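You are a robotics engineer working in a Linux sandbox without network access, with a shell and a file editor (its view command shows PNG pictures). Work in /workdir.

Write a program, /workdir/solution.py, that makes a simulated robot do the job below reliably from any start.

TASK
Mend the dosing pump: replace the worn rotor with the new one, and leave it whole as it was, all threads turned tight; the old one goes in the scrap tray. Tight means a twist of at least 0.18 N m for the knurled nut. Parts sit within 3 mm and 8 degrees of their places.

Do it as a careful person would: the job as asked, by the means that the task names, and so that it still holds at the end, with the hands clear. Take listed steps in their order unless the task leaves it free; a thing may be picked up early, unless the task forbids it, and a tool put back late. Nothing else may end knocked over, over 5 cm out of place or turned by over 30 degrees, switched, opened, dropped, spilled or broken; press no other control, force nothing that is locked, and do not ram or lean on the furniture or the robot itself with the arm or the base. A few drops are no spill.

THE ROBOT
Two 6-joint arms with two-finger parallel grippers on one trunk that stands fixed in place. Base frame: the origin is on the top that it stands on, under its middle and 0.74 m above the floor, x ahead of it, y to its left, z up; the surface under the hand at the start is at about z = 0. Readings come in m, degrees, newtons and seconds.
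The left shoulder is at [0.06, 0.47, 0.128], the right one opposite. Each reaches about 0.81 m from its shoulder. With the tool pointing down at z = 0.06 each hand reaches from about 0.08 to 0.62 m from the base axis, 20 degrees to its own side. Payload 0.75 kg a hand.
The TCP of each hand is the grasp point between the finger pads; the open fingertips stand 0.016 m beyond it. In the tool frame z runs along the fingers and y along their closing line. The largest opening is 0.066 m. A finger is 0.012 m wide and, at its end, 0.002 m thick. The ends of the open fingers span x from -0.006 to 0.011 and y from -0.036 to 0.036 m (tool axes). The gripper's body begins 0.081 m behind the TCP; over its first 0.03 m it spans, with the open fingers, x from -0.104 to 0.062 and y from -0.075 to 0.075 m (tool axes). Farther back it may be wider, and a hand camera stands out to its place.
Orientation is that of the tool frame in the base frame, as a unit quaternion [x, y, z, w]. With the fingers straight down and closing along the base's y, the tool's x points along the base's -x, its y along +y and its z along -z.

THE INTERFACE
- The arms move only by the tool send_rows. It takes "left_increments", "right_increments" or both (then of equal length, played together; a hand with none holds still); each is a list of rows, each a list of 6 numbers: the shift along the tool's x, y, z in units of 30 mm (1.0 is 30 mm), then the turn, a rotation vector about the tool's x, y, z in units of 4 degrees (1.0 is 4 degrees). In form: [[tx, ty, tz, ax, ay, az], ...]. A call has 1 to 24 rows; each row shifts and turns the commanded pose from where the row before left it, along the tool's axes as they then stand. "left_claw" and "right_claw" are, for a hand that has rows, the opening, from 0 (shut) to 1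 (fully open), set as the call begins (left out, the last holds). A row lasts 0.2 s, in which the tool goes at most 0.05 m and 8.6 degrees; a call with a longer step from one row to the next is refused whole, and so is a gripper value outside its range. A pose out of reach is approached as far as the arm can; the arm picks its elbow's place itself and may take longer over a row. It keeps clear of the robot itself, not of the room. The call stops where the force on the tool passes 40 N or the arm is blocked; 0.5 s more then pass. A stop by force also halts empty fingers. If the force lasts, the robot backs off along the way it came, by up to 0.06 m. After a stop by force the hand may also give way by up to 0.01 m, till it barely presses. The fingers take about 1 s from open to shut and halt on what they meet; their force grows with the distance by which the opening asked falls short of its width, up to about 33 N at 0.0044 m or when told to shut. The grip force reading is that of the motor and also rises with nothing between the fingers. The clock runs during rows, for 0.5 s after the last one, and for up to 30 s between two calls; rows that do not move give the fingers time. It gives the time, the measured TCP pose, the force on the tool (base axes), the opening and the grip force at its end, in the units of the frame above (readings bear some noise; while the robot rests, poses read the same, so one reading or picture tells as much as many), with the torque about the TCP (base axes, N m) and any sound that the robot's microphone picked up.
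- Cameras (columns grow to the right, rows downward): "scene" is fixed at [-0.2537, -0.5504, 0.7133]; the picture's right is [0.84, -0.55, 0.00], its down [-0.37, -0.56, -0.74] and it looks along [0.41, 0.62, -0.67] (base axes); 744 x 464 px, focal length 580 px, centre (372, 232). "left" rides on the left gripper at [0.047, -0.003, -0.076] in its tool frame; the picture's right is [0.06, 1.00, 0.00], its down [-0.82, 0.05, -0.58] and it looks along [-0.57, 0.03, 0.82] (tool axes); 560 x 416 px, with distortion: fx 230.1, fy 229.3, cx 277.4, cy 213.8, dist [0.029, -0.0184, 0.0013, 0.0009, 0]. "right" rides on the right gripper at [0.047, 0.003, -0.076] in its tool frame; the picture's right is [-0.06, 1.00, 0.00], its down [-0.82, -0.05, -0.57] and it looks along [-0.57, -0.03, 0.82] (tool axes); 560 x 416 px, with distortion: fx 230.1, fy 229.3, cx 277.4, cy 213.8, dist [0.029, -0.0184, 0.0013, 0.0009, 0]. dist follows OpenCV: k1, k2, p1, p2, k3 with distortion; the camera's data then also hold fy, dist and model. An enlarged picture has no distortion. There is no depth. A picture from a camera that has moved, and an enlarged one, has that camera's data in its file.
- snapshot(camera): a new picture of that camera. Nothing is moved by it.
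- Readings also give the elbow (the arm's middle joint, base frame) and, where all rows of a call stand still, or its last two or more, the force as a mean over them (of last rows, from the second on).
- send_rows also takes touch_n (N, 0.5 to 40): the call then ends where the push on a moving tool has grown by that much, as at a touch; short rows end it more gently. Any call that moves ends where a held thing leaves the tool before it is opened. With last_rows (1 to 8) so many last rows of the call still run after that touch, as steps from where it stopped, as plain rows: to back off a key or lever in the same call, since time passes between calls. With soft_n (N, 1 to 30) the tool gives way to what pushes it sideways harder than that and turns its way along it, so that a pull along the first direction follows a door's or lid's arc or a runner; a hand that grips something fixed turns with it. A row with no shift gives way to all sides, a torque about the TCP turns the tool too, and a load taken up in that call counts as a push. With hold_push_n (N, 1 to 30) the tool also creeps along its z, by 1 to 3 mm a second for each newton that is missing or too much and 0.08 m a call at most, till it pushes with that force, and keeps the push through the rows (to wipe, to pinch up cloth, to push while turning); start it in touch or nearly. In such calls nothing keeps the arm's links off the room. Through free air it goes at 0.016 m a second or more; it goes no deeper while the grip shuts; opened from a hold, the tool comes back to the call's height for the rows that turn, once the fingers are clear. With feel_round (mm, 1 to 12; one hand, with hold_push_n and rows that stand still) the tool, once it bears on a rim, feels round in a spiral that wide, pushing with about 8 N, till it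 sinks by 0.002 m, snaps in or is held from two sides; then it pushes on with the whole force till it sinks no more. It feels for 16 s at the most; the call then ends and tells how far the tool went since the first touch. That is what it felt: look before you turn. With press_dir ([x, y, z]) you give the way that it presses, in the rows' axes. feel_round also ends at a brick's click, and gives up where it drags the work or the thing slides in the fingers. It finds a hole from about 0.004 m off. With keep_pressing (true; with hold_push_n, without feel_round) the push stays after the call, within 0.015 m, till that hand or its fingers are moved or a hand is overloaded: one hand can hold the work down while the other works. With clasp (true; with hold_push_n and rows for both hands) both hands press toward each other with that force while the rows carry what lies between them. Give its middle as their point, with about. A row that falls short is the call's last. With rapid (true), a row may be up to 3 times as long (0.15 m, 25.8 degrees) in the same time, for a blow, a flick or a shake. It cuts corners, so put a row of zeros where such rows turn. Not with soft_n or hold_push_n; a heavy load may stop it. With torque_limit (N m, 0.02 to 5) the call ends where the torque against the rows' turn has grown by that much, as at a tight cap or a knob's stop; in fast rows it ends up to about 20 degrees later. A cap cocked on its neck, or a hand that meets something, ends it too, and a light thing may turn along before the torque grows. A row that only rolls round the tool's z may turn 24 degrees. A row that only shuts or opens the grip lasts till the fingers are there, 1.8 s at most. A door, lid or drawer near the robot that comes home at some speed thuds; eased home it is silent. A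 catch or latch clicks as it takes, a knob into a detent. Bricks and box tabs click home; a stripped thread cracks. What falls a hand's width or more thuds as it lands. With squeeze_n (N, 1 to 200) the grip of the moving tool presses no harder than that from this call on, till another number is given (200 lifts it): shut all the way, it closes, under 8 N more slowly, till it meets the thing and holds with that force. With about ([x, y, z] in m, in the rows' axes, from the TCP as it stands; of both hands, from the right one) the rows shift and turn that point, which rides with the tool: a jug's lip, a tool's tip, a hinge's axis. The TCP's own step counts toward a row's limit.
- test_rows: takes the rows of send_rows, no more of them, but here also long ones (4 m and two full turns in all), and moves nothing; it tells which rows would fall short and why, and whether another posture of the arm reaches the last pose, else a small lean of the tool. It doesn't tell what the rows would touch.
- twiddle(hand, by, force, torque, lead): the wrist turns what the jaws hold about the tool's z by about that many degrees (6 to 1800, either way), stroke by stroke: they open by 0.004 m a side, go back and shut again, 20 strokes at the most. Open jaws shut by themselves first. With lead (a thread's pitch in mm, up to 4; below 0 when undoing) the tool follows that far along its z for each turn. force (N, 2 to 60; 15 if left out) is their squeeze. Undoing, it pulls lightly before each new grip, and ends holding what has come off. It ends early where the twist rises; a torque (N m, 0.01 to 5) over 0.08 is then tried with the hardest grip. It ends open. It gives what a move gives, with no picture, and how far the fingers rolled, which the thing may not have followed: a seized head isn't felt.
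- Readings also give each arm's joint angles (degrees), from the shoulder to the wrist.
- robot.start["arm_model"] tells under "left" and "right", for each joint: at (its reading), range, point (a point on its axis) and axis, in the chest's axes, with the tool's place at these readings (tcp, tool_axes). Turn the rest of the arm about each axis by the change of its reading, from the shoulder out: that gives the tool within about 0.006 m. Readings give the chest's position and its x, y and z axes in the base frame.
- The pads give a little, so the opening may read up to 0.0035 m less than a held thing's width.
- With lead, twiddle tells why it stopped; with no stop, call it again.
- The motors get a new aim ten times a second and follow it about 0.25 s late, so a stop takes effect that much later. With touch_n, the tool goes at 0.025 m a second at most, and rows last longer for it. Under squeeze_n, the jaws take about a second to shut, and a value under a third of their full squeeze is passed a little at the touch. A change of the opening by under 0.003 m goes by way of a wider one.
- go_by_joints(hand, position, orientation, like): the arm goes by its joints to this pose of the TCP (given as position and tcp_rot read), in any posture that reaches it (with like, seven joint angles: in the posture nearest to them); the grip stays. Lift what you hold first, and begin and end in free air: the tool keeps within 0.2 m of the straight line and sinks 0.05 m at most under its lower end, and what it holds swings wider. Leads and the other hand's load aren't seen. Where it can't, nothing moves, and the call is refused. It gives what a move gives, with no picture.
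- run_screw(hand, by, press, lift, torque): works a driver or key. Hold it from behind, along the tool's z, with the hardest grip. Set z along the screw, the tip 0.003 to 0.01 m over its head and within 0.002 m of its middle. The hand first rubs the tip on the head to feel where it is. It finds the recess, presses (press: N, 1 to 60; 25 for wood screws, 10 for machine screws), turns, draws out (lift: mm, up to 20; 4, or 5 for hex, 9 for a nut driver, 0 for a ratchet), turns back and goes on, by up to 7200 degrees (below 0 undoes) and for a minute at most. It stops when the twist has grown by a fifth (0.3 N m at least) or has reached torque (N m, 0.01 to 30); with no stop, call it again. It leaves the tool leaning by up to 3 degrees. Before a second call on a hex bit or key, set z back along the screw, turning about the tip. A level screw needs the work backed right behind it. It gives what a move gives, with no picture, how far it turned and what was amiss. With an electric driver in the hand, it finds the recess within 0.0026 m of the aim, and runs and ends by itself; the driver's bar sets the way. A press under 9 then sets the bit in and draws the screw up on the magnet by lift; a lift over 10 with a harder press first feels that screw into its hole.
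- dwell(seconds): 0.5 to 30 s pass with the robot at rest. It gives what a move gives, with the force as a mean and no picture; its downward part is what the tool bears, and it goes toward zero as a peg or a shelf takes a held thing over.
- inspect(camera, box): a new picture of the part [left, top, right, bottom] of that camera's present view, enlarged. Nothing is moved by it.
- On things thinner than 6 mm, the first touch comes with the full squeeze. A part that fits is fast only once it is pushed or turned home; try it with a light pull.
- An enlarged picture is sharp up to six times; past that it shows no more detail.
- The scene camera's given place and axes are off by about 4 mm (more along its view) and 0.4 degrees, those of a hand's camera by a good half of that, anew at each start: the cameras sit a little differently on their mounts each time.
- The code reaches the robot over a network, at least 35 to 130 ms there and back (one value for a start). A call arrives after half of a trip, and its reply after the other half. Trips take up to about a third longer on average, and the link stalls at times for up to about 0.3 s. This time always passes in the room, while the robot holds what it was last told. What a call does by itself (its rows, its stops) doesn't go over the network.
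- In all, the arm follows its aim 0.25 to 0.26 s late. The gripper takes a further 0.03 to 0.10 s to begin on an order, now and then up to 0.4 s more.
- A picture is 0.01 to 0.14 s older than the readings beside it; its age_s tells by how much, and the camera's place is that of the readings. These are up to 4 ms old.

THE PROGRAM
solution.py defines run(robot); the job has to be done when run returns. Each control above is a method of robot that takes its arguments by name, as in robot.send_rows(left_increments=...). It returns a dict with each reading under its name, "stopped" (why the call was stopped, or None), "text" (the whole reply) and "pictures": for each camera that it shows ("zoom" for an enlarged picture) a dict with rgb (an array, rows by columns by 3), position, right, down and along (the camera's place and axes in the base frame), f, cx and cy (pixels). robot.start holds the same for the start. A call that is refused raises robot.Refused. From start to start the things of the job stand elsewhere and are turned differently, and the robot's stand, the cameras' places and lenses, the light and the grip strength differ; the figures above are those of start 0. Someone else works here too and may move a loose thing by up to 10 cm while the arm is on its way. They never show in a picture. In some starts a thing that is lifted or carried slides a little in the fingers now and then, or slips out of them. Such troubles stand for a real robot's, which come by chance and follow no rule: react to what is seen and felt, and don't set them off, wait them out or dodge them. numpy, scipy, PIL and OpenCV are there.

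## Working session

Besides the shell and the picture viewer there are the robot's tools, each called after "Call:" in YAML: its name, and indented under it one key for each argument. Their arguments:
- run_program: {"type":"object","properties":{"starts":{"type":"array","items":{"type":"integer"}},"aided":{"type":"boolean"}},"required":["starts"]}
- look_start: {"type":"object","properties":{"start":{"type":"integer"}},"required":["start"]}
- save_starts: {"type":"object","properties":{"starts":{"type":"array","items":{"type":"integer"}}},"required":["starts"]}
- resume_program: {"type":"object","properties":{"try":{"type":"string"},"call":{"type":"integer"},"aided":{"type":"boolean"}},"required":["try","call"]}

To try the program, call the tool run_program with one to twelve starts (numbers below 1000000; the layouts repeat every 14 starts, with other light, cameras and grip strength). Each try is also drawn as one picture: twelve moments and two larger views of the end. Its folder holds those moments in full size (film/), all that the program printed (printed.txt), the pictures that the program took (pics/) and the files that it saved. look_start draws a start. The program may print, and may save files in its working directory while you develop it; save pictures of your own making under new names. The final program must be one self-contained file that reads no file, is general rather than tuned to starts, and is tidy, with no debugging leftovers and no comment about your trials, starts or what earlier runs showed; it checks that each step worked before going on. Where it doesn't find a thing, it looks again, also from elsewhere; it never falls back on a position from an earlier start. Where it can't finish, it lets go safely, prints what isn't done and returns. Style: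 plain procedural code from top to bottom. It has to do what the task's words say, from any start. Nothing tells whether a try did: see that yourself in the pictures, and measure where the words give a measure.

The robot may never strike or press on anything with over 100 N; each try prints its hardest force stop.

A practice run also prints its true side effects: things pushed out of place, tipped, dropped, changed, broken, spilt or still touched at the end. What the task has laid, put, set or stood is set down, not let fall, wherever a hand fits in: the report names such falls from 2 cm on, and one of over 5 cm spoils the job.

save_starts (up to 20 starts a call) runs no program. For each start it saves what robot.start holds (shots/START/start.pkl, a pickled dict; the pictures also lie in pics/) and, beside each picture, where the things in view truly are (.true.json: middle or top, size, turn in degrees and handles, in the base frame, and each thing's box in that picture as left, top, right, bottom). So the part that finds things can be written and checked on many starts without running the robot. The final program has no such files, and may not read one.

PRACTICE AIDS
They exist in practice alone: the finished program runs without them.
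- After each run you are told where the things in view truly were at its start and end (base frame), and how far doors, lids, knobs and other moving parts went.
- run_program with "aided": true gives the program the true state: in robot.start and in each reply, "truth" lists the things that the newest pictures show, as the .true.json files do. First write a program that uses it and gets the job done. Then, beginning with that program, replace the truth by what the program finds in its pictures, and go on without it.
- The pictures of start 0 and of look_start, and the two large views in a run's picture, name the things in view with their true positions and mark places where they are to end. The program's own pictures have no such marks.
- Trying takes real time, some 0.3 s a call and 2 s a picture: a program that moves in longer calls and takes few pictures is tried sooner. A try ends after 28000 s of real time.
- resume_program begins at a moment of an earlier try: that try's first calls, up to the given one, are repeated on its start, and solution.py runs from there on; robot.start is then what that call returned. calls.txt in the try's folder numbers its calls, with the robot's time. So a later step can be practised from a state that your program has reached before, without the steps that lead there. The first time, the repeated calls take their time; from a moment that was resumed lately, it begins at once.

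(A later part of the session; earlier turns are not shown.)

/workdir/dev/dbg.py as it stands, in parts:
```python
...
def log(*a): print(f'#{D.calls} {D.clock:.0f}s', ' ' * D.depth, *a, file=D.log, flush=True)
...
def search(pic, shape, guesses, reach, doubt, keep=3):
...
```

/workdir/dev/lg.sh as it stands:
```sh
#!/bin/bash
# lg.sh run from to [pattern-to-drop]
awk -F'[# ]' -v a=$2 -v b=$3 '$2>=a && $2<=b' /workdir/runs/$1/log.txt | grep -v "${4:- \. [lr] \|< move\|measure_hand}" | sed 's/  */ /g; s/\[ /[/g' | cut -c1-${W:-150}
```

Call:
run_program:
  starts: [154,155,156,157,158,159,161,162,163,164,165,167]
  aided: true

```text
start 154: the program ran to its end; ended at 1415 s after 590 calls; force stops 0; side effects: none; picture: runs/034_start154/film.png
truly, at the start (base frame, m): dosing pump middle [0.133, 0.002, 0.05], turned -91.0 degrees; new rotor middle [0.182, 0.192, 0.02], turned -15.0 degrees; pump cover middle [0.133, 0.002, 0.094], turned -91.0 degrees; knurled nut middle [0.134, 0.048, 0.104], turned -91.0 degrees; knurled nut middle [0.133, -0.044, 0.104], turned -91.0 degrees; worn rotor middle [0.133, 0.002, 0.082], turned -91.0 degrees; dosing pump leaflet middle [0.373, -0.095, 0.133], turned -93.0 degrees; spares tray middle [0.123, 0.288, 0.007], turned -98.0 degrees; scrap tray middle [0.11, -0.239, 0.015], turned -113.0 degrees
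truly, at the end (base frame, m): dosing pump middle [0.135, -0.001, 0.05], turned -92.0 degrees; new rotor middle [0.135, -0.001, 0.082], turned -93.0 degrees; pump cover middle [0.134, -0.002, 0.094], turned -93.0 degrees; knurled nut middle [0.137, 0.045, 0.104], turned -133.0 degrees; knurled nut middle [0.133, -0.047, 0.104], turned 21.0 degrees; worn rotor middle [0.111, -0.241, 0.02], turned -113.0 degrees; spares tray middle [0.123, 0.288, 0.007], turned -98.0 degrees; scrap tray middle [0.11, -0.239, 0.015], turned -113.0 degrees; dosing pump leaflet middle [0.373, -0.095, 0.133], turned -93.0 degrees
#0 0s STEP 0 survey  real 3
#25 101s STEP 1 set_aside nut real 664
#107 380s DROP nut [154.9 -104.2 100.1 y69.3 t0.5]
#110 386s TROUBLE the nut has left the fingers @ set_aside put_down travel move drive drive send
#111 386s REFUSED send_rows row 1 steps farther than a row can; nothing moved
#120 395s STEP 2 set_aside nut real 1786
#203 656s STEP 3 set_aside cover real 2295
#230 712s STEP 4 scrap worn rotor real 2437
#259 764s STEP 5 mount new rotor real 2552
#299 823s STEP 6 mount cover real 2684
#330 874s STEP 7 fasten nut real 2802
#487 1200s STEP 8 fasten nut real 3476
#586 1405s STEP 9 finish  real 3862
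#589 1415s END pics 161 real 3870

start 155: the program ran to its end; ended at 1607 s after 705 calls; force stops 0; side effects: none; picture: runs/034_start155/film.png
truly, at the start (base frame, m): dosing pump middle [0.16, 0.123, 0.05], turned -86.0 degrees; new rotor middle [0.063, 0.103, 0.016], turned -84.0 degrees; pump cover middle [0.16, 0.123, 0.094], turned -86.0 degrees; knurled nut middle [0.157, 0.169, 0.104], turned -86.0 degrees; knurled nut middle [0.164, 0.077, 0.104], turned -86.0 degrees; worn rotor middle [0.16, 0.123, 0.082], turned -86.0 degrees; scrap tray top [0.147, -0.176, 0.004], turned -104.0 degrees; spares tray middle [0.25, 0.378, 0.007], turned -67.0 degrees; scrap tray middle [0.147, -0.176, 0.015], turned -104.0 degrees
truly, at the end (base frame, m): dosing pump middle [0.155, 0.128, 0.05], turned -89.0 degrees; new rotor middle [0.154, 0.128, 0.082], turned 91.0 degrees; pump cover middle [0.155, 0.129, 0.094], turned -90.0 degrees; knurled nut middle [0.154, 0.174, 0.104], turned 14.0 degrees; knurled nut middle [0.155, 0.082, 0.104], turned -136.0 degrees; worn rotor middle [0.143, -0.178, 0.02], turned -104.0 degrees; scrap tray top [0.147, -0.176, 0.004], turned -104.0 degrees; spares tray middle [0.25, 0.378, 0.007], turned -67.0 degrees; scrap tray middle [0.147, -0.176, 0.015], turned -104.0 degrees
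#0 0s STEP 0 survey  real 1
#17 4s STEP 1 set_aside nut real 421
#104 334s STEP 2 set_aside nut real 1240
#192 558s STEP 3 set_aside cover real 1841
#207 605s DROP cover [100.4 237.6 119.0 y-17.2 t1.1]
#210 610s TROUBLE the cover has left the fingers @ set_aside put_down travel move drive drive send
#211 610s REFUSED send_rows row 1 steps farther than a row can; nothing moved
#215 613s STEP 4 scrap worn rotor real 2041
#288 784s STEP 5 mount new rotor real 2402
#322 845s STEP 6 mount cover real 2551
#359 902s STEP 7 fasten nut real 2721
#473 1102s STEP 8 fasten nut real 3129
#479 1118s TROUBLE the nut is not where it was @ fasten mount bring take see_resting
#701 1596s STEP 9 finish  real 4092
#704 1607s END pics 187 real 4102

start 156: the program ran to its end; ended at 899 s after 294 calls; force stops 0; side effects: doser worn was dropped, not set down; picture: runs/034_start156/film.png
truly, at the start (base frame, m): dosing pump middle [0.155, 0.002, 0.05], turned -87.0 degrees; new rotor middle [0.13, 0.276, 0.02], turned -150.0 degrees; pump cover middle [0.155, 0.002, 0.094], turned -87.0 degrees; knurled nut middle [0.153, 0.048, 0.104], turned -87.0 degrees; knurled nut middle [0.158, -0.044, 0.104], turned -87.0 degrees; worn rotor middle [0.155, 0.002, 0.082], turned -87.0 degrees; scrap tray top [0.163, -0.217, 0.004], turned -108.0 degrees; dosing pump leaflet middle [0.394, -0.037, 0.133], turned -91.0 degrees; scrap tray middle [0.163, -0.217, 0.015], turned -108.0 degrees; spares tray middle [0.109, 0.272, 0.007], turned -99.0 degrees
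truly, at the end (base frame, m): dosing pump middle [0.155, 0.003, 0.05], turned -87.0 degrees; new rotor middle [0.13, 0.276, 0.02], turned -150.0 degrees; pump cover middle [0.275, 0.264, 0.01], turned 81.0 degrees; knurled nut middle [0.243, 0.161, 0.016], turned -76.0 degrees; knurled nut middle [0.248, -0.125, 0.016], turned -138.0 degrees; worn rotor middle [0.206, -0.082, 0.013], turned -163.0 degrees; scrap tray top [0.163, -0.217, 0.004], turned -108.0 degrees; spares tray middle [0.109, 0.272, 0.007], turned -99.0 degrees; scrap tray middle [0.163, -0.217, 0.015], turned -108.0 degrees
#0 0s STEP 0 survey  real 3
#17 9s STEP 1 set_aside nut real 426
#102 333s STEP 2 set_aside nut real 1238
#184 585s STEP 3 set_aside cover real 2034
#213 648s STEP 4 scrap worn rotor real 2182
#234 695s DROP worn rotor [161.1 -128.0 122.5 y81.2 t2.1]
#235 697s STOP right ['heard: thud']
#237 700s TROUBLE the worn rotor has left the fingers @ scrap travel move drive drive send
#249 746s TROUBLE the worn rotor is not where it was @ scrap bring take see_resting
#262 790s TROUBLE the worn rotor is not where it was @ scrap bring take see_resting
#276 840s TROUBLE the worn rotor is not where it was @ scrap bring take see_resting
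#289 885s TROUBLE the worn rotor is not where it was @ scrap bring take see_resting
#290 885s STEP 5 get_clear  real 2815
#292 893s STEP 6 park  real 2819
Stopped because the worn rotor is not where it was. Not done: put the worn rotor in the scrap tray; fit the new rotor; fit the cover; fit and tighten the first nut; fit and tighten the second nut; get clear and check the scrap tray
#294 899s END pics 100 real 2825

start 157: the program ran to its end; ended at 1140 s after 377 calls; force stops 0; side effects: none; picture: runs/034_start157/film.png
truly, at the start (base frame, m): dosing pump middle [0.162, 0.021, 0.05], turned 76.0 degrees; new rotor middle [0.141, -0.222, 0.02], turned 77.0 degrees; pump cover middle [0.162, 0.021, 0.094], turned 76.0 degrees; knurled nut middle [0.151, -0.023, 0.104], turned 76.0 degrees; knurled nut middle [0.174, 0.066, 0.104], turned 76.0 degrees; worn rotor middle [0.162, 0.021, 0.082], turned 76.0 degrees; scrap tray top [0.081, 0.266, 0.004], turned 100.0 degrees; scrap tray middle [0.081, 0.266, 0.015], turned 100.0 degrees; spares tray middle [0.088, -0.266, 0.007], turned 104.0 degrees
truly, at the end (base frame, m): dosing pump middle [0.162, 0.02, 0.05], turned 76.0 degrees; new rotor middle [0.164, -0.197, 0.019], turned -10.0 degrees; pump cover middle [0.062, -0.263, 0.014], turned 104.0 degrees; knurled nut middle [0.109, -0.113, 0.016], turned 93.0 degrees; knurled nut middle [0.135, 0.158, 0.016], turned 59.0 degrees; worn rotor middle [0.084, 0.27, 0.02], turned 100.0 degrees; scrap tray top [0.081, 0.266, 0.004], turned 100.0 degrees; spares tray middle [0.088, -0.266, 0.007], turned 104.0 degrees; scrap tray middle [0.081, 0.266, 0.015], turned 100.0 degrees
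#0 0s STEP 0 survey  real 1
#14 8s STEP 1 set_aside nut real 328
#95 317s STEP 2 set_aside nut real 1091
#173 566s STEP 3 set_aside cover real 1856
#198 630s STEP 4 scrap worn rotor real 2054
#227 691s STEP 5 mount new rotor real 2184
#249 732s DROP new rotor [146.8 -164.1 111.0 y76.5 t0.7]
#250 734s STOP right ['heard: thud']
#252 738s TROUBLE the new rotor has left the fingers @ mount insert travel move drive drive send
#253 738s REFUSED send_rows row 1 steps farther than a row can; nothing moved
#346 1015s TROUBLE the new rotor is not where it was @ mount bring take see_resting
#359 1076s TROUBLE the new rotor is not where it was @ mount bring take see_resting
#371 1125s TROUBLE the new rotor is not where it was @ mount bring take see_resting
#372 1125s STEP 6 get_clear  real 3232
#374 1135s STEP 7 park  real 3237
Stopped because the new rotor is not where it was. Not done: fit the new rotor; fit the cover; fit and tighten the first nut; fit and tighten the second nut; get clear and check the scrap tray
#376 1140s END pics 136 real 3243

start 158: the program ran to its end; ended at 915 s after 372 calls; force stops 0; side effects: none; picture: runs/034_start158/film.png
truly, at the start (base frame, m): dosing pump middle [0.165, -0.005, 0.05], turned -91.0 degrees; new rotor middle [0.183, 0.173, 0.02], turned 94.0 degrees; pump cover middle [0.165, -0.005, 0.094], turned -91.0 degrees; knurled nut middle [0.166, 0.041, 0.104], turned -91.0 degrees; knurled nut middle [0.165, -0.051, 0.104], turned -91.0 degrees; worn rotor middle [0.165, -0.005, 0.082], turned -91.0 degrees; scrap tray top [0.154, -0.222, 0.004], turned -89.0 degrees; dosing pump leaflet middle [0.408, -0.062, 0.133], turned -96.0 degrees; scrap tray middle [0.154, -0.222, 0.015], turned -89.0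 degrees; spares tray middle [0.156, 0.247, 0.007], turned -96.0 degrees
truly, at the end (base frame, m): dosing pump middle [0.165, -0.005, 0.05], turned -91.0 degrees; new rotor middle [0.166, -0.005, 0.082], turned 90.0 degrees; pump cover middle [0.161, 0.195, 0.019], turned -164.0 degrees; knurled nut middle [0.287, 0.152, 0.016], turned 15.0 degrees; knurled nut middle [0.275, -0.042, 0.016], turned -115.0 degrees; worn rotor middle [0.154, -0.224, 0.02], turned -178.0 degrees; scrap tray top [0.154, -0.222, 0.004], turned -89.0 degrees; spares tray middle [0.156, 0.247, 0.007], turned -96.0 degrees; scrap tray middle [0.154, -0.222, 0.015], turned -89.0 degrees
#0 0s STEP 0 survey  real 1
#20 9s STEP 1 set_aside nut real 491
#101 347s STEP 2 set_aside nut real 1332
#185 604s STEP 3 set_aside cover real 2099
#213 659s STEP 4 scrap worn rotor real 2246
#244 717s STEP 5 mount new rotor real 2368
#278 771s STEP 6 mount cover real 2505
#302 807s DROP cover [166.6 196.1 115.2 y-160.0 t0.8]
#305 813s TROUBLE the cover has left the fingers @ mount insert travel move drive drive send
#306 813s REFUSED send_rows row 1 steps farther than a row can; nothing moved
#325 849s TROUBLE the fingers did not get hold of the cover @ mount bring take
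#343 876s TROUBLE the fingers did not get hold of the cover @ mount bring take
#365 903s TROUBLE the fingers did not get hold of the cover @ mount bring take
#366 903s STEP 7 get_clear  real 2794
#368 908s STEP 8 park  real 2799
Stopped because the fingers did not get hold of the cover. Not done: fit the cover; fit and tighten the first nut; fit and tighten the second nut; get clear and check the scrap tray
#371 915s END pics 110 real 2808

start 159: the program ran to its end; ended at 1453 s after 571 calls; force stops 0; side effects: none; picture: runs/034_start159/film.png
truly, at the start (base frame, m): dosing pump middle [0.153, 0.001, 0.05], turned -72.0 degrees; new rotor middle [0.147, 0.226, 0.02], turned -155.0 degrees; pump cover middle [0.153, 0.001, 0.094], turned -72.0 degrees; knurled nut middle [0.139, 0.045, 0.104], turned -72.0 degrees; knurled nut middle [0.168, -0.043, 0.104], turned -72.0 degrees; worn rotor middle [0.153, 0.001, 0.082], turned -72.0 degrees; dosing pump leaflet middle [0.39, -0.09, 0.133], turned -78.0 degrees; scrap tray middle [0.127, -0.257, 0.015], turned -79.0 degrees; spares tray middle [0.081, 0.257, 0.007], turned -93.0 degrees
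truly, at the end (base frame, m): dosing pump middle [0.155, 0.0, 0.05], turned -71.0 degrees; new rotor middle [0.154, 0.0, 0.082], turned 109.0 degrees; pump cover middle [0.155, -0.001, 0.094], turned -71.0 degrees; knurled nut middle [0.139, 0.044, 0.104], turned -108.0 degrees; knurled nut middle [0.17, -0.043, 0.104], turned 128.0 degrees; worn rotor middle [0.13, -0.259, 0.02], turned -171.0 degrees; scrap tray middle [0.127, -0.257, 0.015], turned -79.0 degrees; spares tray middle [0.081, 0.257, 0.007], turned -93.0 degrees
#0 0s STEP 0 survey  real 3
#18 9s STEP 1 set_aside nut real 437
#101 334s STEP 2 set_aside nut real 1227
#179 595s STEP 3 set_aside cover real 1994
#203 658s STEP 4 scrap worn rotor real 2158
#232 720s STEP 5 mount new rotor real 2302
#266 780s STEP 6 mount cover real 2448
#296 841s STEP 7 fasten nut real 2604
#317 881s DROP nut [208.4 -110.3 69.8 y84.4 t0.7]
#320 887s TROUBLE the nut has left the fingers @ fasten mount insert travel move drive drive send
#321 887s REFUSED send_rows row 1 steps farther than a row can; nothing moved
#477 1230s STEP 8 fasten nut real 3419
#567 1441s STEP 9 finish  real 3834
#570 1452s END pics 170 real 3842

start 161: the program ran to its end; ended at 1322 s after 547 calls; force stops 0; side effects: none; picture: runs/034_start161/film.png
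truly, at the start (base frame, m): dosing pump middle [0.15, 0.032, 0.05], turned -80.0 degrees; new rotor middle [0.178, 0.308, 0.02], turned -164.0 degrees; pump cover middle [0.15, 0.032, 0.094], turned -80.0 degrees; knurled nut middle [0.141, 0.077, 0.104], turned -80.0 degrees; knurled nut middle [0.158, -0.014, 0.104], turned -80.0 degrees; worn rotor middle [0.15, 0.032, 0.082], turned -80.0 degrees; scrap tray top [0.18, -0.251, 0.004], turned -97.0 degrees; dosing pump leaflet middle [0.404, -0.022, 0.133], turned -83.0 degrees; scrap tray middle [0.18, -0.251, 0.015], turned -97.0 degrees; spares tray middle [0.148, 0.256, 0.007], turned -83.0 degrees
truly, at the end (base frame, m): dosing pump middle [0.149, 0.032, 0.05], turned -80.0 degrees; new rotor middle [0.149, 0.031, 0.082], turned 99.0 degrees; pump cover middle [0.149, 0.032, 0.094], turned -80.0 degrees; knurled nut middle [0.141, 0.077, 0.104], turned -143.0 degrees; knurled nut middle [0.156, -0.014, 0.104], turned -34.0 degrees; worn rotor middle [0.181, -0.251, 0.02], turned 173.0 degrees; scrap tray top [0.18, -0.251, 0.004], turned -97.0 degrees; scrap tray middle [0.18, -0.251, 0.015], turned -97.0 degrees; spares tray middle [0.148, 0.256, 0.007], turned -83.0 degrees
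#0 0s STEP 0 survey  real 6
#16 9s STEP 1 set_aside nut real 468
#91 332s STEP 2 set_aside nut real 1249
#178 594s STEP 3 set_aside cover real 2003
#207 657s STEP 4 scrap worn rotor real 2155
#240 724s STEP 5 mount new rotor real 2305
#257 754s DROP new rotor [175.8 308.1 27.2 y16.5 t0.3]
#260 758s TROUBLE the new rotor has left the fingers @ mount bring take move drive drive send
#297 822s STEP 6 mount cover real 2512
#328 874s STEP 7 fasten nut real 2652
#430 1082s STEP 8 fasten nut real 3082
#543 1308s STEP 9 finish  real 3552
#547 1322s END pics 147 real 3566

start 162: the program ran to its end; ended at 863 s after 289 calls; force stops 0; side effects: none; picture: runs/034_start162/film.png
truly, at the start (base frame, m): dosing pump middle [0.163, -0.018, 0.05], turned -114.0 degrees; new rotor middle [0.174, 0.333, 0.02], turned 113.0 degrees; pump cover middle [0.163, -0.018, 0.094], turned -114.0 degrees; knurled nut middle [0.182, 0.024, 0.104], turned -114.0 degrees; knurled nut middle [0.144, -0.06, 0.104], turned -114.0 degrees; worn rotor middle [0.163, -0.018, 0.082], turned -114.0 degrees; scrap tray top [0.076, -0.226, 0.004], turned -82.0 degrees; dosing pump leaflet middle [0.411, 0.052, 0.133], turned -94.0 degrees; spares tray middle [0.144, 0.253, 0.007], turned -69.0 degrees; scrap tray middle [0.076, -0.226, 0.015], turned -82.0 degrees
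truly, at the end (base frame, m): dosing pump middle [0.163, -0.017, 0.05], turned -114.0 degrees; new rotor middle [0.198, 0.139, 0.008], turned 82.0 degrees; pump cover middle [0.242, -0.198, 0.01], turned -84.0 degrees; knurled nut middle [0.223, 0.124, 0.016], turned -69.0 degrees; knurled nut middle [0.263, -0.093, 0.016], turned -130.0 degrees; worn rotor middle [0.07, -0.225, 0.02], turned -81.0 degrees; scrap tray top [0.076, -0.226, 0.004], turned -82.0 degrees; spares tray middle [0.144, 0.253, 0.007], turned -69.0 degrees; scrap tray middle [0.076, -0.226, 0.015], turned -82.0 degrees
#0 0s STEP 0 survey  real 3
#16 8s STEP 1 set_aside nut real 450
#102 327s STEP 2 set_aside nut real 1227
#190 585s STEP 3 set_aside cover real 1969
#218 648s STEP 4 scrap worn rotor real 2112
#244 697s STEP 5 mount new rotor real 2234
#260 733s DROP new rotor [166.3 28.6 112.3 y-108.5 t0.8]
#263 738s TROUBLE the new rotor has left the fingers @ mount insert travel move drive drive send
#283 774s TROUBLE no hand can take the new rotor to its place @ mount bring
#284 774s TROUBLE no hand can take the new rotor to its place @ mount bring
#285 774s TROUBLE no hand can take the new rotor to its place @ mount bring
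#286 774s TROUBLE no hand can take the new rotor to its place @ mount bring
#287 774s STEP 6 get_clear  real 2641
#287 774s STEP 7 park  real 2641
Stopped because no hand can take the new rotor to its place. Not done: fit the new rotor; fit the cover; fit and tighten the first nut; fit and tighten the second nut; get clear and check the scrap tray
#289 863s END pics 88 real 2648

start 163: the program ran to its end; ended at 1429 s after 620 calls; force stops 0; side effects: none; picture: runs/034_start163/film.png
truly, at the start (base frame, m): dosing pump middle [0.134, 0.008, 0.05], turned -97.0 degrees; new rotor middle [0.067, 0.208, 0.02], turned 94.0 degrees; pump cover middle [0.134, 0.008, 0.094], turned -97.0 degrees; knurled nut middle [0.139, 0.054, 0.104], turned -97.0 degrees; knurled nut middle [0.128, -0.038, 0.104], turned -97.0 degrees; worn rotor middle [0.134, 0.008, 0.082], turned -97.0 degrees; scrap tray top [0.176, -0.238, 0.004], turned -90.0 degrees; dosing pump leaflet middle [0.395, 0.041, 0.133], turned -87.0 degrees; scrap tray middle [0.176, -0.238, 0.015], turned -90.0 degrees; spares tray middle [0.095, 0.279, 0.007], turned -68.0 degrees
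truly, at the end (base frame, m): dosing pump middle [0.137, -0.018, 0.05], turned -93.0 degrees; new rotor middle [0.138, -0.017, 0.082], turned 86.0 degrees; pump cover middle [0.136, -0.017, 0.094], turned -93.0 degrees; knurled nut middle [0.14, 0.028, 0.104], turned -141.0 degrees; knurled nut middle [0.135, -0.064, 0.104], turned -141.0 degrees; worn rotor middle [0.173, -0.251, 0.02], turned -90.0 degrees; scrap tray top [0.176, -0.239, 0.004], turned -91.0 degrees; spares tray middle [0.095, 0.279, 0.007], turned -68.0 degrees; scrap tray middle [0.176, -0.239, 0.015], turned -91.0 degrees
#0 0s STEP 0 survey  real 1
#16 8s STEP 1 set_aside nut real 359
#107 350s STEP 2 set_aside nut real 1274
#189 594s DROP nut [140.2 55.6 118.7 y-97.0 t0.4]
#192 599s TROUBLE the nut has left the fingers @ set_aside bring take move drive drive send
#209 632s STOP left ['stopped in row 16 (left hand): the held thing left the tool; the commanded pose is now the measured one']
#209 632s TROUBLE the fingers lost hold of a nut @ set_aside unscrew stroke
#210 632s TRUTH MOVED dosing pump [0.134, 0.008, 0.05] -97.0 -> [0.136, -0.004, 0.05] -98.0
#227 679s STOP left ['stopped in row 16 (left hand): the held thing left the tool; the commanded pose is now the measured one']
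#227 679s TROUBLE the fingers lost hold of a nut @ set_aside unscrew stroke
#228 679s TRUTH MOVED dosing pump [0.135, -0.005, 0.05] -96.0 -> [0.136, -0.016, 0.05] -96.0
#276 785s STEP 3 set_aside cover real 2432
#306 841s STEP 4 scrap worn rotor real 2550
#335 883s STEP 5 mount new rotor real 2655
#371 940s STEP 6 mount cover real 2793
#405 999s STEP 7 fasten nut real 2928
#514 1208s STEP 8 fasten nut real 3374
#617 1418s STEP 9 finish  real 3817
#620 1428s END pics 158 real 3826

start 164: the program ran to its end; ended at 1361 s after 595 calls; force stops 0; side effects: none; picture: runs/034_start164/film.png
truly, at the start (base frame, m): dosing pump middle [0.157, 0.036, 0.05], turned 79.0 degrees; new rotor middle [0.038, -0.274, 0.02], turned 145.0 degrees; pump cover middle [0.157, 0.036, 0.094], turned 79.0 degrees; knurled nut middle [0.148, -0.009, 0.104], turned 79.0 degrees; knurled nut middle [0.166, 0.081, 0.104], turned 79.0 degrees; worn rotor middle [0.157, 0.036, 0.082], turned 79.0 degrees; scrap tray top [0.064, 0.274, 0.004], turned 97.0 degrees; scrap tray middle [0.064, 0.274, 0.015], turned 97.0 degrees; spares tray middle [0.103, -0.258, 0.007], turned 111.0 degrees
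truly, at the end (base frame, m): dosing pump middle [0.157, 0.037, 0.05], turned 78.0 degrees; new rotor middle [0.156, 0.037, 0.082], turned 78.0 degrees; pump cover middle [0.157, 0.038, 0.094], turned 78.0 degrees; knurled nut middle [0.148, -0.008, 0.104], turned 17.0 degrees; knurled nut middle [0.166, 0.082, 0.104], turned 26.0 degrees; worn rotor middle [0.062, 0.279, 0.02], turned 98.0 degrees; scrap tray top [0.064, 0.274, 0.004], turned 97.0 degrees; spares tray middle [0.103, -0.258, 0.007], turned 111.0 degrees; scrap tray middle [0.064, 0.274, 0.015], turned 97.0 degrees
#0 0s STEP 0 survey  real 3
#18 8s STEP 1 set_aside nut real 445
#110 348s STEP 2 set_aside nut real 1251
#206 607s STEP 3 set_aside cover real 1972
#223 650s DROP cover [160.3 39.7 108.0 y78.1 t0.1]
#226 654s TROUBLE the cover has left the fingers @ set_aside bring take move drive drive send
#259 719s STEP 4 scrap worn rotor real 2252
#293 776s TROUBLE the worn rotor met something as it was set down @ scrap put_down
#309 796s STEP 5 mount new rotor real 2424
#345 854s STEP 6 mount cover real 2558
#381 920s STEP 7 fasten nut real 2702
#477 1126s STEP 8 fasten nut real 3129
#590 1343s STEP 9 finish  real 3608
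#595 1361s END pics 153 real 3627

start 165: the program ran to its end; ended at 1335 s after 557 calls; force stops 0; side effects: none; picture: runs/034_start165/film.png
truly, at the start (base frame, m): dosing pump middle [0.153, 0.019, 0.05], turned -60.0 degrees; new rotor middle [0.191, 0.245, 0.02], turned -132.0 degrees; pump cover middle [0.153, 0.019, 0.094], turned -60.0 degrees; knurled nut middle [0.13, 0.059, 0.104], turned -60.0 degrees; knurled nut middle [0.176, -0.021, 0.104], turned -60.0 degrees; worn rotor middle [0.153, 0.019, 0.082], turned -60.0 degrees; scrap tray top [0.142, -0.216, 0.004], turned -115.0 degrees; dosing pump leaflet middle [0.392, -0.063, 0.133], turned -93.0 degrees; scrap tray middle [0.142, -0.216, 0.015], turned -115.0 degrees; spares tray middle [0.119, 0.278, 0.007], turned -91.0 degrees
truly, at the end (base frame, m): dosing pump middle [0.155, 0.021, 0.05], turned -60.0 degrees; new rotor middle [0.155, 0.021, 0.082], turned -60.0 degrees; pump cover middle [0.155, 0.02, 0.094], turned -60.0 degrees; knurled nut middle [0.132, 0.061, 0.104], turned -104.0 degrees; knurled nut middle [0.178, -0.019, 0.104], turned -116.0 degrees; worn rotor middle [0.146, -0.219, 0.02], turned -114.0 degrees; scrap tray top [0.142, -0.216, 0.004], turned -115.0 degrees; spares tray middle [0.119, 0.278, 0.007], turned -91.0 degrees; scrap tray middle [0.142, -0.216, 0.015], turned -115.0 degrees
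#0 0s STEP 0 survey  real 4
#16 9s STEP 1 set_aside nut real 412
#103 337s STEP 2 set_aside nut real 1234
#191 596s STEP 3 set_aside cover real 1963
#216 660s STEP 4 scrap worn rotor real 2128
#232 696s DROP worn rotor [156.0 20.6 88.9 y120.8 t0.5]
#235 700s TROUBLE the worn rotor has left the fingers @ scrap bring take move drive drive send
#278 781s STEP 5 mount new rotor real 2379
#312 835s STEP 6 mount cover real 2506
#346 894s STEP 7 fasten nut real 2662
#444 1091s STEP 8 fasten nut real 3067
#547 1300s STEP 9 finish  real 3525
#557 1335s END pics 148 real 3579

start 167: the program ran to its end; ended at 1937 s after 588 calls; force stops 0; side effects: none; picture: runs/034_start167/film.png
truly, at the start (base frame, m): dosing pump middle [0.13, 0.016, 0.05], turned -86.0 degrees; new rotor middle [0.084, 0.215, 0.02], turned -177.0 degrees; pump cover middle [0.13, 0.016, 0.094], turned -86.0 degrees; knurled nut middle [0.126, 0.062, 0.104], turned -86.0 degrees; knurled nut middle [0.133, -0.03, 0.104], turned -86.0 degrees; worn rotor middle [0.13, 0.016, 0.082], turned -86.0 degrees; scrap tray top [0.163, -0.269, 0.004], turned -92.0 degrees; dosing pump leaflet middle [0.376, -0.095, 0.133], turned -91.0 degrees; spares tray middle [0.148, 0.277, 0.007], turned -84.0 degrees; scrap tray middle [0.163, -0.269, 0.015], turned -92.0 degrees
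truly, at the end (base frame, m): dosing pump middle [0.13, 0.015, 0.05], turned -86.0 degrees; new rotor middle [0.131, 0.014, 0.082], turned -86.0 degrees; pump cover middle [0.129, 0.016, 0.094], turned -86.0 degrees; knurled nut middle [0.143, 0.07, 0.104], turned -90.0 degrees; knurled nut middle [0.134, -0.031, 0.104], turned -139.0 degrees; worn rotor middle [0.155, -0.272, 0.02], turned -93.0 degrees; scrap tray top [0.163, -0.268, 0.004], turned -92.0 degrees; scrap tray middle [0.163, -0.268, 0.015], turned -92.0 degrees; spares tray middle [0.148, 0.277, 0.007], turned -84.0 degrees; dosing pump leaflet middle [0.376, -0.095, 0.133], turned -91.0 degrees
#0 0s STEP 0 survey  real 2
#18 8s STEP 1 set_aside nut real 456
#101 332s STEP 2 set_aside nut real 1260
#182 579s STEP 3 set_aside cover real 2038
#206 635s STEP 4 scrap worn rotor real 2194
#238 695s STEP 5 mount new rotor real 2332
#272 753s STEP 6 mount cover real 2465
#305 804s STEP 7 fasten nut real 2607
#409 1001s STEP 8 fasten nut real 3019
#431 1046s DROP nut [145.1 72.0 116.2 y-80.0 t0.3]
#434 1051s TROUBLE the nut has left the fingers @ fasten mount insert travel move drive drive send
#461 1164s TROUBLE the nut is not where it was @ fasten mount bring take see_resting
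#481 1300s TROUBLE the nut is not where it was @ fasten mount bring take see_resting
#499 1410s TROUBLE the nut is not where it was @ fasten mount bring take see_resting
#585 1882s TROUBLE no hand can take the nut to its place @ fasten mount bring
#586 1882s STEP 9 get_clear  real 4772
#586 1882s STEP 10 park  real 4772
Stopped because no hand can take the nut to its place. Not done: fit and tighten the second nut; get clear and check the scrap tray
#588 1937s END pics 226 real 4776
```

```bash
cd /workdir; for s in 156 157 158 162 163 167; do echo "== $s"; grep "TRUTH \[" runs/034_start$s/log.txt | sed -n '1p;$p' | python3 -c "
import sys
for l in sys.stdin:
    t=eval(l[l.index('TRUTH')+6:]); print(l[:12],[x for x in t if x[3]>2 or (x[0]=='knurled nut')])"; done; W=170 dev/lg.sh 034_start156 238 262 | head -40;  W=170 dev/lg.sh 034_start158 306 326 | head -40
```

```text
== 156
#238 700s    [('knurled nut', [0.243, 0.161, 0.016], -76.0, 0), ('knurled nut', [0.248, -0.125, 0.016], -138.0, 0), ('worn rotor', [0.206, -0.082, 0.013], -163.0, 121)]
#290 885s    [('knurled nut', [0.243, 0.161, 0.016], -76.0, 0), ('knurled nut', [0.248, -0.125, 0.016], -138.0, 0), ('worn rotor', [0.206, -0.082, 0.013], -163.0, 121)]
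== 157
#253 738s    [('new rotor', [0.164, -0.197, 0.019], -10.0, 104), ('knurled nut', [0.135, 0.158, 0.016], 59.0, 0)]
#372 1125s   [('new rotor', [0.164, -0.197, 0.019], -10.0, 104), ('knurled nut', [0.109, -0.113, 0.016], 93.0, 0), ('knurled nut', [0.135, 0.158, 0.016], 59.0, 0)]
== 158
#306 813s    [('pump cover', [0.161, 0.195, 0.019], -164.0, 6), ('knurled nut', [0.287, 0.152, 0.016], 15.0, 0), ('knurled nut', [0.275, -0.042, 0.016], -115.0, 0)]
#366 903s    [('pump cover', [0.161, 0.195, 0.019], -164.0, 6), ('knurled nut', [0.287, 0.152, 0.016], 15.0, 0), ('knurled nut', [0.275, -0.042, 0.016], -115.0, 0)]
== 162
#264 738s    [('new rotor', [0.198, 0.139, 0.008], 82.0, 90), ('knurled nut', [0.223, 0.124, 0.016], -69.0, 0), ('knurled nut', [0.263, -0.093, 0.016], -130.0, 0)]
#287 774s    [('new rotor', [0.198, 0.139, 0.008], 82.0, 90), ('knurled nut', [0.223, 0.124, 0.016], -69.0, 0), ('knurled nut', [0.263, -0.093, 0.016], -130.0, 0)]
== 163
#193 599s    [('knurled nut', [0.14, 0.054, 0.11], -115.0, 0), ('knurled nut', [0.147, -0.119, 0.016], 92.0, 0)]
#228 679s    [('knurled nut', [0.141, 0.03, 0.11], -112.0, 0), ('knurled nut', [0.147, -0.119, 0.016], 92.0, 0)]
== 167
#435 1051s   [('knurled nut', [0.143, 0.07, 0.104], -90.0, 0), ('knurled nut', [0.134, -0.031, 0.104], -139.0, 0)]
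#586 1882s   [('knurled nut', [0.143, 0.07, 0.104], -90.0, 0), ('knurled nut', [0.134, -0.031, 0.104], -139.0, 0)]
#238 700s TRUTH [('dosing pump', [0.155, 0.003, 0.05], -87.0, 0), ('new rotor', [0.13, 0.276, 0.02], -150.0, 0), ('pump cover', [0.275, 0.264, 0.01], 81.0, 0), ('knurled 
#238 700s > get_clear
#238 700s > find_again worn rotor
#238 700s > find worn rotor [164.5 -217. ] 140
#238 700s > calibrate right
#238 700s > travel right [164.5 -189.0 200.0 y-0.0 t0.0]
#242 705s see worn rotor 0.27/1.00 [205.5 -78.5 2.1 y-166.5 t0.0] moved [5.1 -10.2 0.1] [0. 0. 69.7] off[-0.5 3.5 4.7] -3 TRUE TILT 121
#242 705s see worn rotor 0.52/1.00 [205.3 -67.7 9.5 y-165.8 t74.9] moved [14.2 -0.6 31.7] [9.8 -106.4 14.6] off[3.7 -0.1 -7.6] -3 TRUE TILT 121
#242 705s see worn rotor 0.27/1.00 [199.1 -82.8 33.2 y-163.0 t0.1] moved [5.1 2.5 0.1] [-0.1 0.1 106.8] off[-6.9 -0.8 4.6] 0 TRUE TILT 121
#243 705s see worn rotor 0.19/1.00 [207.2 -94.9 2.0 y-172.4 t0.0] moved [-4.7 1. 0. ] [0. 0. 161.1] off[1.2 -12.9 4.7] -9 TRUE TILT 121
#243 705s see worn rotor 0.43/1.00 [205.1 -71.6 10.3 y-170.3 t88.1] moved [3.8 0.2 -7.1] [1.9 -10.5 0.4] off[3.4 -4.7 -3.2] -7 TRUE TILT 121
#243 705s see worn rotor 0.29/1.00 [200.1 -83.7 33.1 y-162.7 t0.1] moved [-6.1 -14.2 0.2] [0.1 0.1 9.2] off[-5.9 -1.6 4.5] 0 TRUE TILT 121
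#244 705s see worn rotor 0.24/1.00 [205.4 -80.5 2.1 y-166.9 t0.0] moved [1.8 4.2 0.1] [0. 0. 113.5] off[-0.6 1.5 4.8] -4 TRUE TILT 121
#244 705s see worn rotor 0.51/1.00 [205.1 -69.9 9.6 y-162.6 t75.2] moved [12.2 -0.5 9.3] [13.3 -62.4 8. ] off[3.5 -2.3 -7.4] 0 TRUE TILT 121
#244 705s see worn rotor 0.26/1.00 [201.4 -83.9 33.1 y17.8 t0.1] moved [-2.3 -7.6 0.2] [-0.1 0.1 -118.2] off[-4.6 -1.9 4.4] 1 TRUE TILT 121
#245 705s see worn rotor 0.25/1.00 [205.5 -81.1 2.6 y-164.5 t0.1] moved [-2.2 -10. 0.6] [0.1 -0. 36.3] off[-0.5 0.9 5.2] -1 TRUE TILT 121
#245 705s see worn rotor 0.53/1.00 [205.2 -70.4 9.6 y-163.0 t75.4] moved [1.9 -0.5 35.6] [6.2 -141.5 18.1] off[3.6 -2.9 -7.3] -0 TRUE TILT 121
#245 705s see worn rotor 0.28/1.00 [198.8 -85.4 33.4 y-162.3 t0.1] moved [2.6 3.7 -0.1] [0.1 0.1 141.5] off[-7.2 -3.3 4.7] 1 TRUE TILT 121
#245 705s < has_tint True
#245 705s < has_tint True
#245 705s < has_tint True
#245 705s < has_tint True
#245 705s < find True [205.2 -70.4 9.6 y-163.0 t75.4]
#245 705s > bring worn rotor ([148.7 -214.3 12.1 y72.7 t90.0] [159.0 -233.9 12.1 y162.7 t90.0] [178.6 -223.6 12.1 y-107.3 t90.0] [168.3 -204.1 12.1 y-17.3 t90.0])
#245 705s > take worn rotor None
#245 705s > calibrate right
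#246 741s > travel right [212.1 -93.2 70.8 y106.8 t14.6]
#248 746s see pump 0.68/0.63 [154.2 3.2 -0.8 y-86.4 t0.2] moved [-0.4 -0.9 -0.8] [-0.2 0. 0.1] off[-0.6 0.1 -0.8] 1
#249 746s see worn rotor 0.36/1.00 [202.6 -69.0 17.0 y-171.2 t62.4] moved [-2.1 6.6 -3.8] [13. -0.3 3.8] off[0.7 -0.3 -3.3] -8 TRUE TILT 121
#249 746s TROUBLE the worn rotor is not where it was @ scrap bring take see_resting
#250 746s TRUTH [('dosing pump', [0.155, 0.003, 0.05], -87.0, 0), ('new rotor', [0.13, 0.276, 0.02], -150.0, 0), ('pump cover', [0.275, 0.264, 0.01], 81.0, 0), ('knurled 
#250 746s > get_clear
#252 755s > find_again worn rotor
#252 755s > find worn rotor [205.2 -70.4] 140
#252 755s > calibrate right
#252 755s > travel right [205.2 -42.4 200.0 y-0.0 t0.0]
#255 760s see worn rotor 0.46/0.85 [204.6 -72.2 2.1 y-163.5 t0.0] moved [0.9 -1.8 0.1] [-0. 0. 1.9] off[-1.4 9.8 4.8] -1 TRUE TILT 121
#255 760s see worn rotor 0.34/0.89 [204.6 -72.0 10.0 y-89.5 t89.6] moved [0.8 -0.1 17.7] [2. -178.1 0.5] off[3. -5. -3.1] 74 TRUE TILT 121
#255 760s see worn rotor 0.45/1.00 [202.7 -72.7 33.3 y15.7 t0.2] moved [2.8 1.8 0. ] [0.2 -0. -1.2] off[-3.2 9.3 4.6] -1 TRUE TILT 121
#256 760s see worn rotor 0.45/0.86 [204.5 -72.6 2.1 y-163.3 t0.0] moved [1. -0.9 0.1] [-0. -0. 161.3] off[-1.5 9.4 4.8] -0 TRUE TILT 121
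#306 813s TRUTH [('dosing pump', [0.165, -0.005, 0.05], -91.0, 0), ('new rotor', [0.166, -0.006, 0.082], 89.0, 0), ('pump cover', [0.161, 0.195, 0.019], -164.0, 6), ('knu
#306 813s > get_clear
#306 813s REFUSED send_rows row 1 steps farther than a row can; nothing moved
#306 813s > get_clear
#308 817s > find_again cover
#308 817s > find_at_seat cover
#308 817s > calibrate right
#309 818s > travel right [166.6 -4.6 169.0 y-0.0 t0.0]
#309 818s > travel left [280.1 470.1 300.0 y-0.0 t0.0]
#314 831s see pump 0.86/0.99 [166.3 -4.7 -0.2 y-90.5 t0.5] moved [0. -0.2 -0.2] [0.5 -0.2 0.1] off[0.9 0.5 -0.2] 0
#315 831s see cover 0.51/0.95 [158.1 -5.3 81.9 y-90.6 t1.4] moved [1.1 -7.2 -2.1] [-0.2 -1.4 -0. ] off[-2.9 -200.1 72.7] 73 TRUE TILT 6
#315 831s > mount cover 100
#315 831s > bring cover ([165.4 -4.2 84.0 y-90.5 t0.0])
#315 831s > take cover None
#315 831s > calibrate right
#316 836s > travel right [158.2 -4.8 158.9 y-0.5 t1.4]
#318 836s see pump 0.80/0.92 [165.5 -4.7 -0.3 y-90.6 t0.2] moved [0.4 0.2 -0.3] [-0.1 -0.2 -0. ] off[0.7 0.5 -0.3] 0
#320 841s < settle miss [0.8 0. 1.9 0.2 0.1 0.2]
#321 841s see pump 0.78/0.83 [165.3 -4.5 0.4 y-90.6 t0.1] moved [0.2 -0.2 0.4] [-0. -0.1 -0. ] off[0.3 0.6 0.4] 0
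#323 844s < settle miss [-0.5 -0.2 1.1 -0. -0.2 -0.3]
#324 844s see pump 0.71/0.77 [165.3 -4.5 -0.2 y-90.6 t0.1] moved [0.3 -0.1 -0.2] [-0. 0. 0.] off[0.4 0.5 -0.2] 0
#324 844s < settle miss [-0.5 0.1 0.9 -0. -0.2 -0.3]
#325 849s TROUBLE the fingers did not get hold of the cover @ mount bring take
#326 849s TRUTH [('dosing pump', [0.165, -0.005, 0.05], -91.0, 0), ('new rotor', [0.165, -0.006, 0.082], 91.0, 0), ('pump cover', [0.161, 0.195, 0.019], -164.0, 6), ('knu
#326 849s > get_clear
```

```bash
cd /workdir; cat > dev/x22.py <<'E'
import glob,re,pickle,numpy as np
for run in sorted(glob.glob('/workdir/runs/0[23][3456]_*')):
    if not re.search(r'/(025|026|033|034)_',run): continue
    try: L=open(run+'/log.txt').read().split('\n')
    except: continue
    tr=[(i,l) for i,l in enumerate(L) if 'TROUBLE' in l and 'not where' in l or 'DROP' in l]
    out=[]; dropped=False
    for i,l in tr:
        if 'DROP' in l: out.append('DROP'); continue
        t=[x for x in L[i:i+3] if 'TRUTH [' in x]
        name=re.search(r'the (.*) is not',l).group(1)
        if t:
            tt=eval(t[0][t[0].index('TRUTH')+6:]); tt=[(x[1],x[3]) for x in tt if name.split()[-1] in x[0] and x[1][2]<.06 and (name[:3] in x[0] or name in ('nut','cover'))]
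        else: tt=''
        out.append(l.split()[0]+' '+name+' '+str(tt))
    if out and out!=['DROP']: print(run[-12:],' | '.join(out[:3]))
E
python3 dev/x22.py | cut -c1-260; W=170 dev/lg.sh 034_start163 193 211 'XXX' | grep -v "< move\|measure_hand" | cut -c1-170 | head -60
```

```text
s/025_start1 #238 worn rotor [([0.239, -0.082, 0.016], 0)] | #294 new rotor [([0.082, -0.033, 0.016], 0)]
/025_start10 #232 cover [([0.129, -0.256, 0.014], 0)] | #277 new rotor [([0.038, -0.274, 0.02], 0)] | #323 cover [([0.129, -0.256, 0.014], 0)]
/025_start11 #174 pump [([0.153, 0.02, 0.05], 0)]
/025_start13 #261 new rotor [([0.093, 0.266, 0.02], 0)]
s/025_start5 #130 pump [([0.153, 0.001, 0.05], 0)] | #223 pump [([0.153, 0.001, 0.05], 0)]
s/025_start8 #342 nut [([0.22, 0.129, 0.016], 0), ([0.261, -0.166, 0.016], 180)]
s/025_start9 #248 new rotor [([0.067, 0.208, 0.02], 0)] | #261 new rotor [([0.067, 0.208, 0.02], 0)]
/026_start11 #332 nut [([0.25, 0.12, 0.016], 0), ([0.254, -0.057, 0.011], 73)] | #346 nut [([0.25, 0.12, 0.016], 0), ([0.254, -0.057, 0.011], 73)] | #363 nut [([0.25, 0.12, 0.016], 0), ([0.254, -0.057, 0.011], 73)]
/026_start17 #443 nut [([0.035, -0.119, 0.013], 90)]
033_start146 #339 nut [([0.247, -0.083, 0.016], 0), ([0.254, -0.243, 0.016], 180)] | #458 nut [([0.254, -0.243, 0.016], 180)] | #499 nut [([0.237, -0.077, 0.011], 73)]
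034_start155 DROP | #479 nut [([0.306, 0.341, 0.02], 180)]
034_start156 DROP | #249 worn rotor [([0.206, -0.082, 0.013], 121)] | #262 worn rotor [([0.206, -0.082, 0.013], 121)]
034_start157 DROP | #346 new rotor [([0.164, -0.197, 0.019], 104)] | #359 new rotor [([0.164, -0.197, 0.019], 104)]
034_start167 DROP | #461 nut [] | #481 nut []
#193 599s TRUTH [('dosing pump', [0.134, 0.008, 0.05], -97.0, 0), ('new rotor', [0.067, 0.208, 0.02], 94.0, 0), ('pump cover', [0.134, 0.008, 0.094], -97.0, 0), ('knurled
#193 599s > get_clear
#194 601s . l 5 {'squeeze_n': 200, 'left_claw': 0.55} pos [140.1 49.7 153.6] q [80.2 14.3 0. 85.4 -2.1 80.2 -20.1] F [-1.5 12.3 -3.2] Mz 0.01 o 36.2 
#195 602s . l 1 pos [140.3 48.5 161.2] q [80.2 14.4 0. 83.9 -2.1 81.8 -20.1] F [-2.1 10.9 -3.7] Mz 0.02 o 36.2 
#195 602s > find_again nut
#195 602s > find_at_seat nut
#195 602s > calibrate left
#196 603s . l 5 {'squeeze_n': 200, 'left_claw': 1.0} pos [140.6 47.8 158.2] q [80.2 14.9 0. 83.7 -2.2 81.9 -20.3] F [-0.9 8.3 -1.7] Mz 0.00 o 65.8 
#196 603s > travel left [140.2 54.9 178.0 y-0.0 t0.0]
#197 608s . l 18 pos [140.1 48. 171.1] q [80.2 14.6 0. 81.6 -2.1 84.4 77.1] F [0.9 -1.6 -6.3] Mz -0.04 o 65.8 
#198 608s . l 1 pos [139.5 48.1 178.3] q [80.3 13.5 0. 81.9 -2. 83.9 77.8] F [2.3 -15.2 2.9] Mz -0.01 o 65.8 
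#199 608s see pump 0.80/0.92 [133.8 8.6 0.8 y-97.4 t0.3] moved [0.7 -0.5 0.8] [0.3 0. -0.1] off[-0.5 0.6 0.8] -0
#200 608s see nut 0.83/1.00 [139.5 54.3 94.4 y-99.8 t0.5] moved [0.1 0.5 1.4] [0.2 0.5 -3.6] off[-0.6 0.2 0.2] -15
#200 608s > unscrew nut
#200 608s > go_to_nut nut -1
#200 608s > calibrate left
#201 612s . l 5 {'squeeze_n': 200, 'left_claw': 0.61} pos [139.1 48.3 177.8] q [80.2 13.4 0. 82. -1.8 83.7 77.8] F [0.3 4.2 -2.9] Mz 0.03 o 40.0 
#202 615s . l 10 pos [138.8 48.4 177.7] q [80.2 13.4 0. 82. -1.8 83.7 -139.6] F [-0.3 -1.1 -1.8] Mz 0.02 o 40.0 
#203 615s see pump 0.77/0.82 [134.7 8.5 0.1 y-97.1 t0.2] moved [0.2 1.5 0.1] [-0.2 -0. 0.1] off[0.8 0.4 0.1] -0
#204 621s . l 5 pos [139.3 48.9 140.4] q [80.2 14.4 0. 87.8 -1.9 76.9 -140. ] F [0.6 -1.1 4.9] Mz 0.01 o 40.0 
#204 621s < settle miss [-0.3 0.6 1.3 -0.3 -0. 0.3]
#205 623s . l 5 pos [140.7 49.1 118.1] q [80.3 15.7 0. 90.4 -2.5 73.4 -139.7] F [-0.2 -1.1 4.7] Mz 0.03 o 40.0 
#205 623s < go_to_nut (left 140 -140)
#206 623s see pump 0.69/0.74 [133.6 8.7 0.1 y-97.5 t0.2] moved [0. 0. 0.1] [-0.1 0.1 -0.1] off[-0.3 0.6 0.1] -0
#207 628s . l 1 pos [140. 50. 119.7] q [80.3 15.5 0. 90.3 -2.4 73.8 -139.6] F [0.3 -1.6 -7.1] Mz -0.02 o 40.0 
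#208 629s . l 1 pos [140.2 49.2 119. ] q [80.1 15.7 0. 90.2 -2. 73.7 -140.5] F [-1.7 11.1 -0.1] Mz 0.02 o 40.0 
#208 629s < settle miss [-0.1 -0.3 0.9 0. -0.2 0.5]
#209 632s . l 18 {'squeeze_n': 10, 'left_claw': 0.0} pos [124. 48.7 118.1] q [81.7 15.7 0. 90.4 -0.8 74.1 45.7] F [0.2 -4.4 4. ] Mz 0.05 o 1.6 ['stopped in row 16 (left h
#209 632s STOP left ['stopped in row 16 (left hand): the held thing left the tool; the commanded pose is now the measured one']
#209 632s TROUBLE the fingers lost hold of a nut @ set_aside unscrew stroke
#210 632s TRUTH MOVED dosing pump [0.134, 0.008, 0.05] -97.0 -> [0.136, -0.004, 0.05] -98.0
#210 632s TRUTH [('dosing pump', [0.136, -0.004, 0.05], -98.0, 0), ('new rotor', [0.067, 0.208, 0.02], 94.0, 0), ('pump cover', [0.135, -0.003, 0.094], -98.0, 0), ('knurl
#210 632s > get_clear
#211 634s . l 5 {'squeeze_n': 200, 'left_claw': 0.55} pos [125.9 49. 118.2] q [81.5 15.7 0. 90.4 -0.8 74.1 45.4] F [-0.4 1.7 -1.1] Mz -0.01 o 35.4 
```

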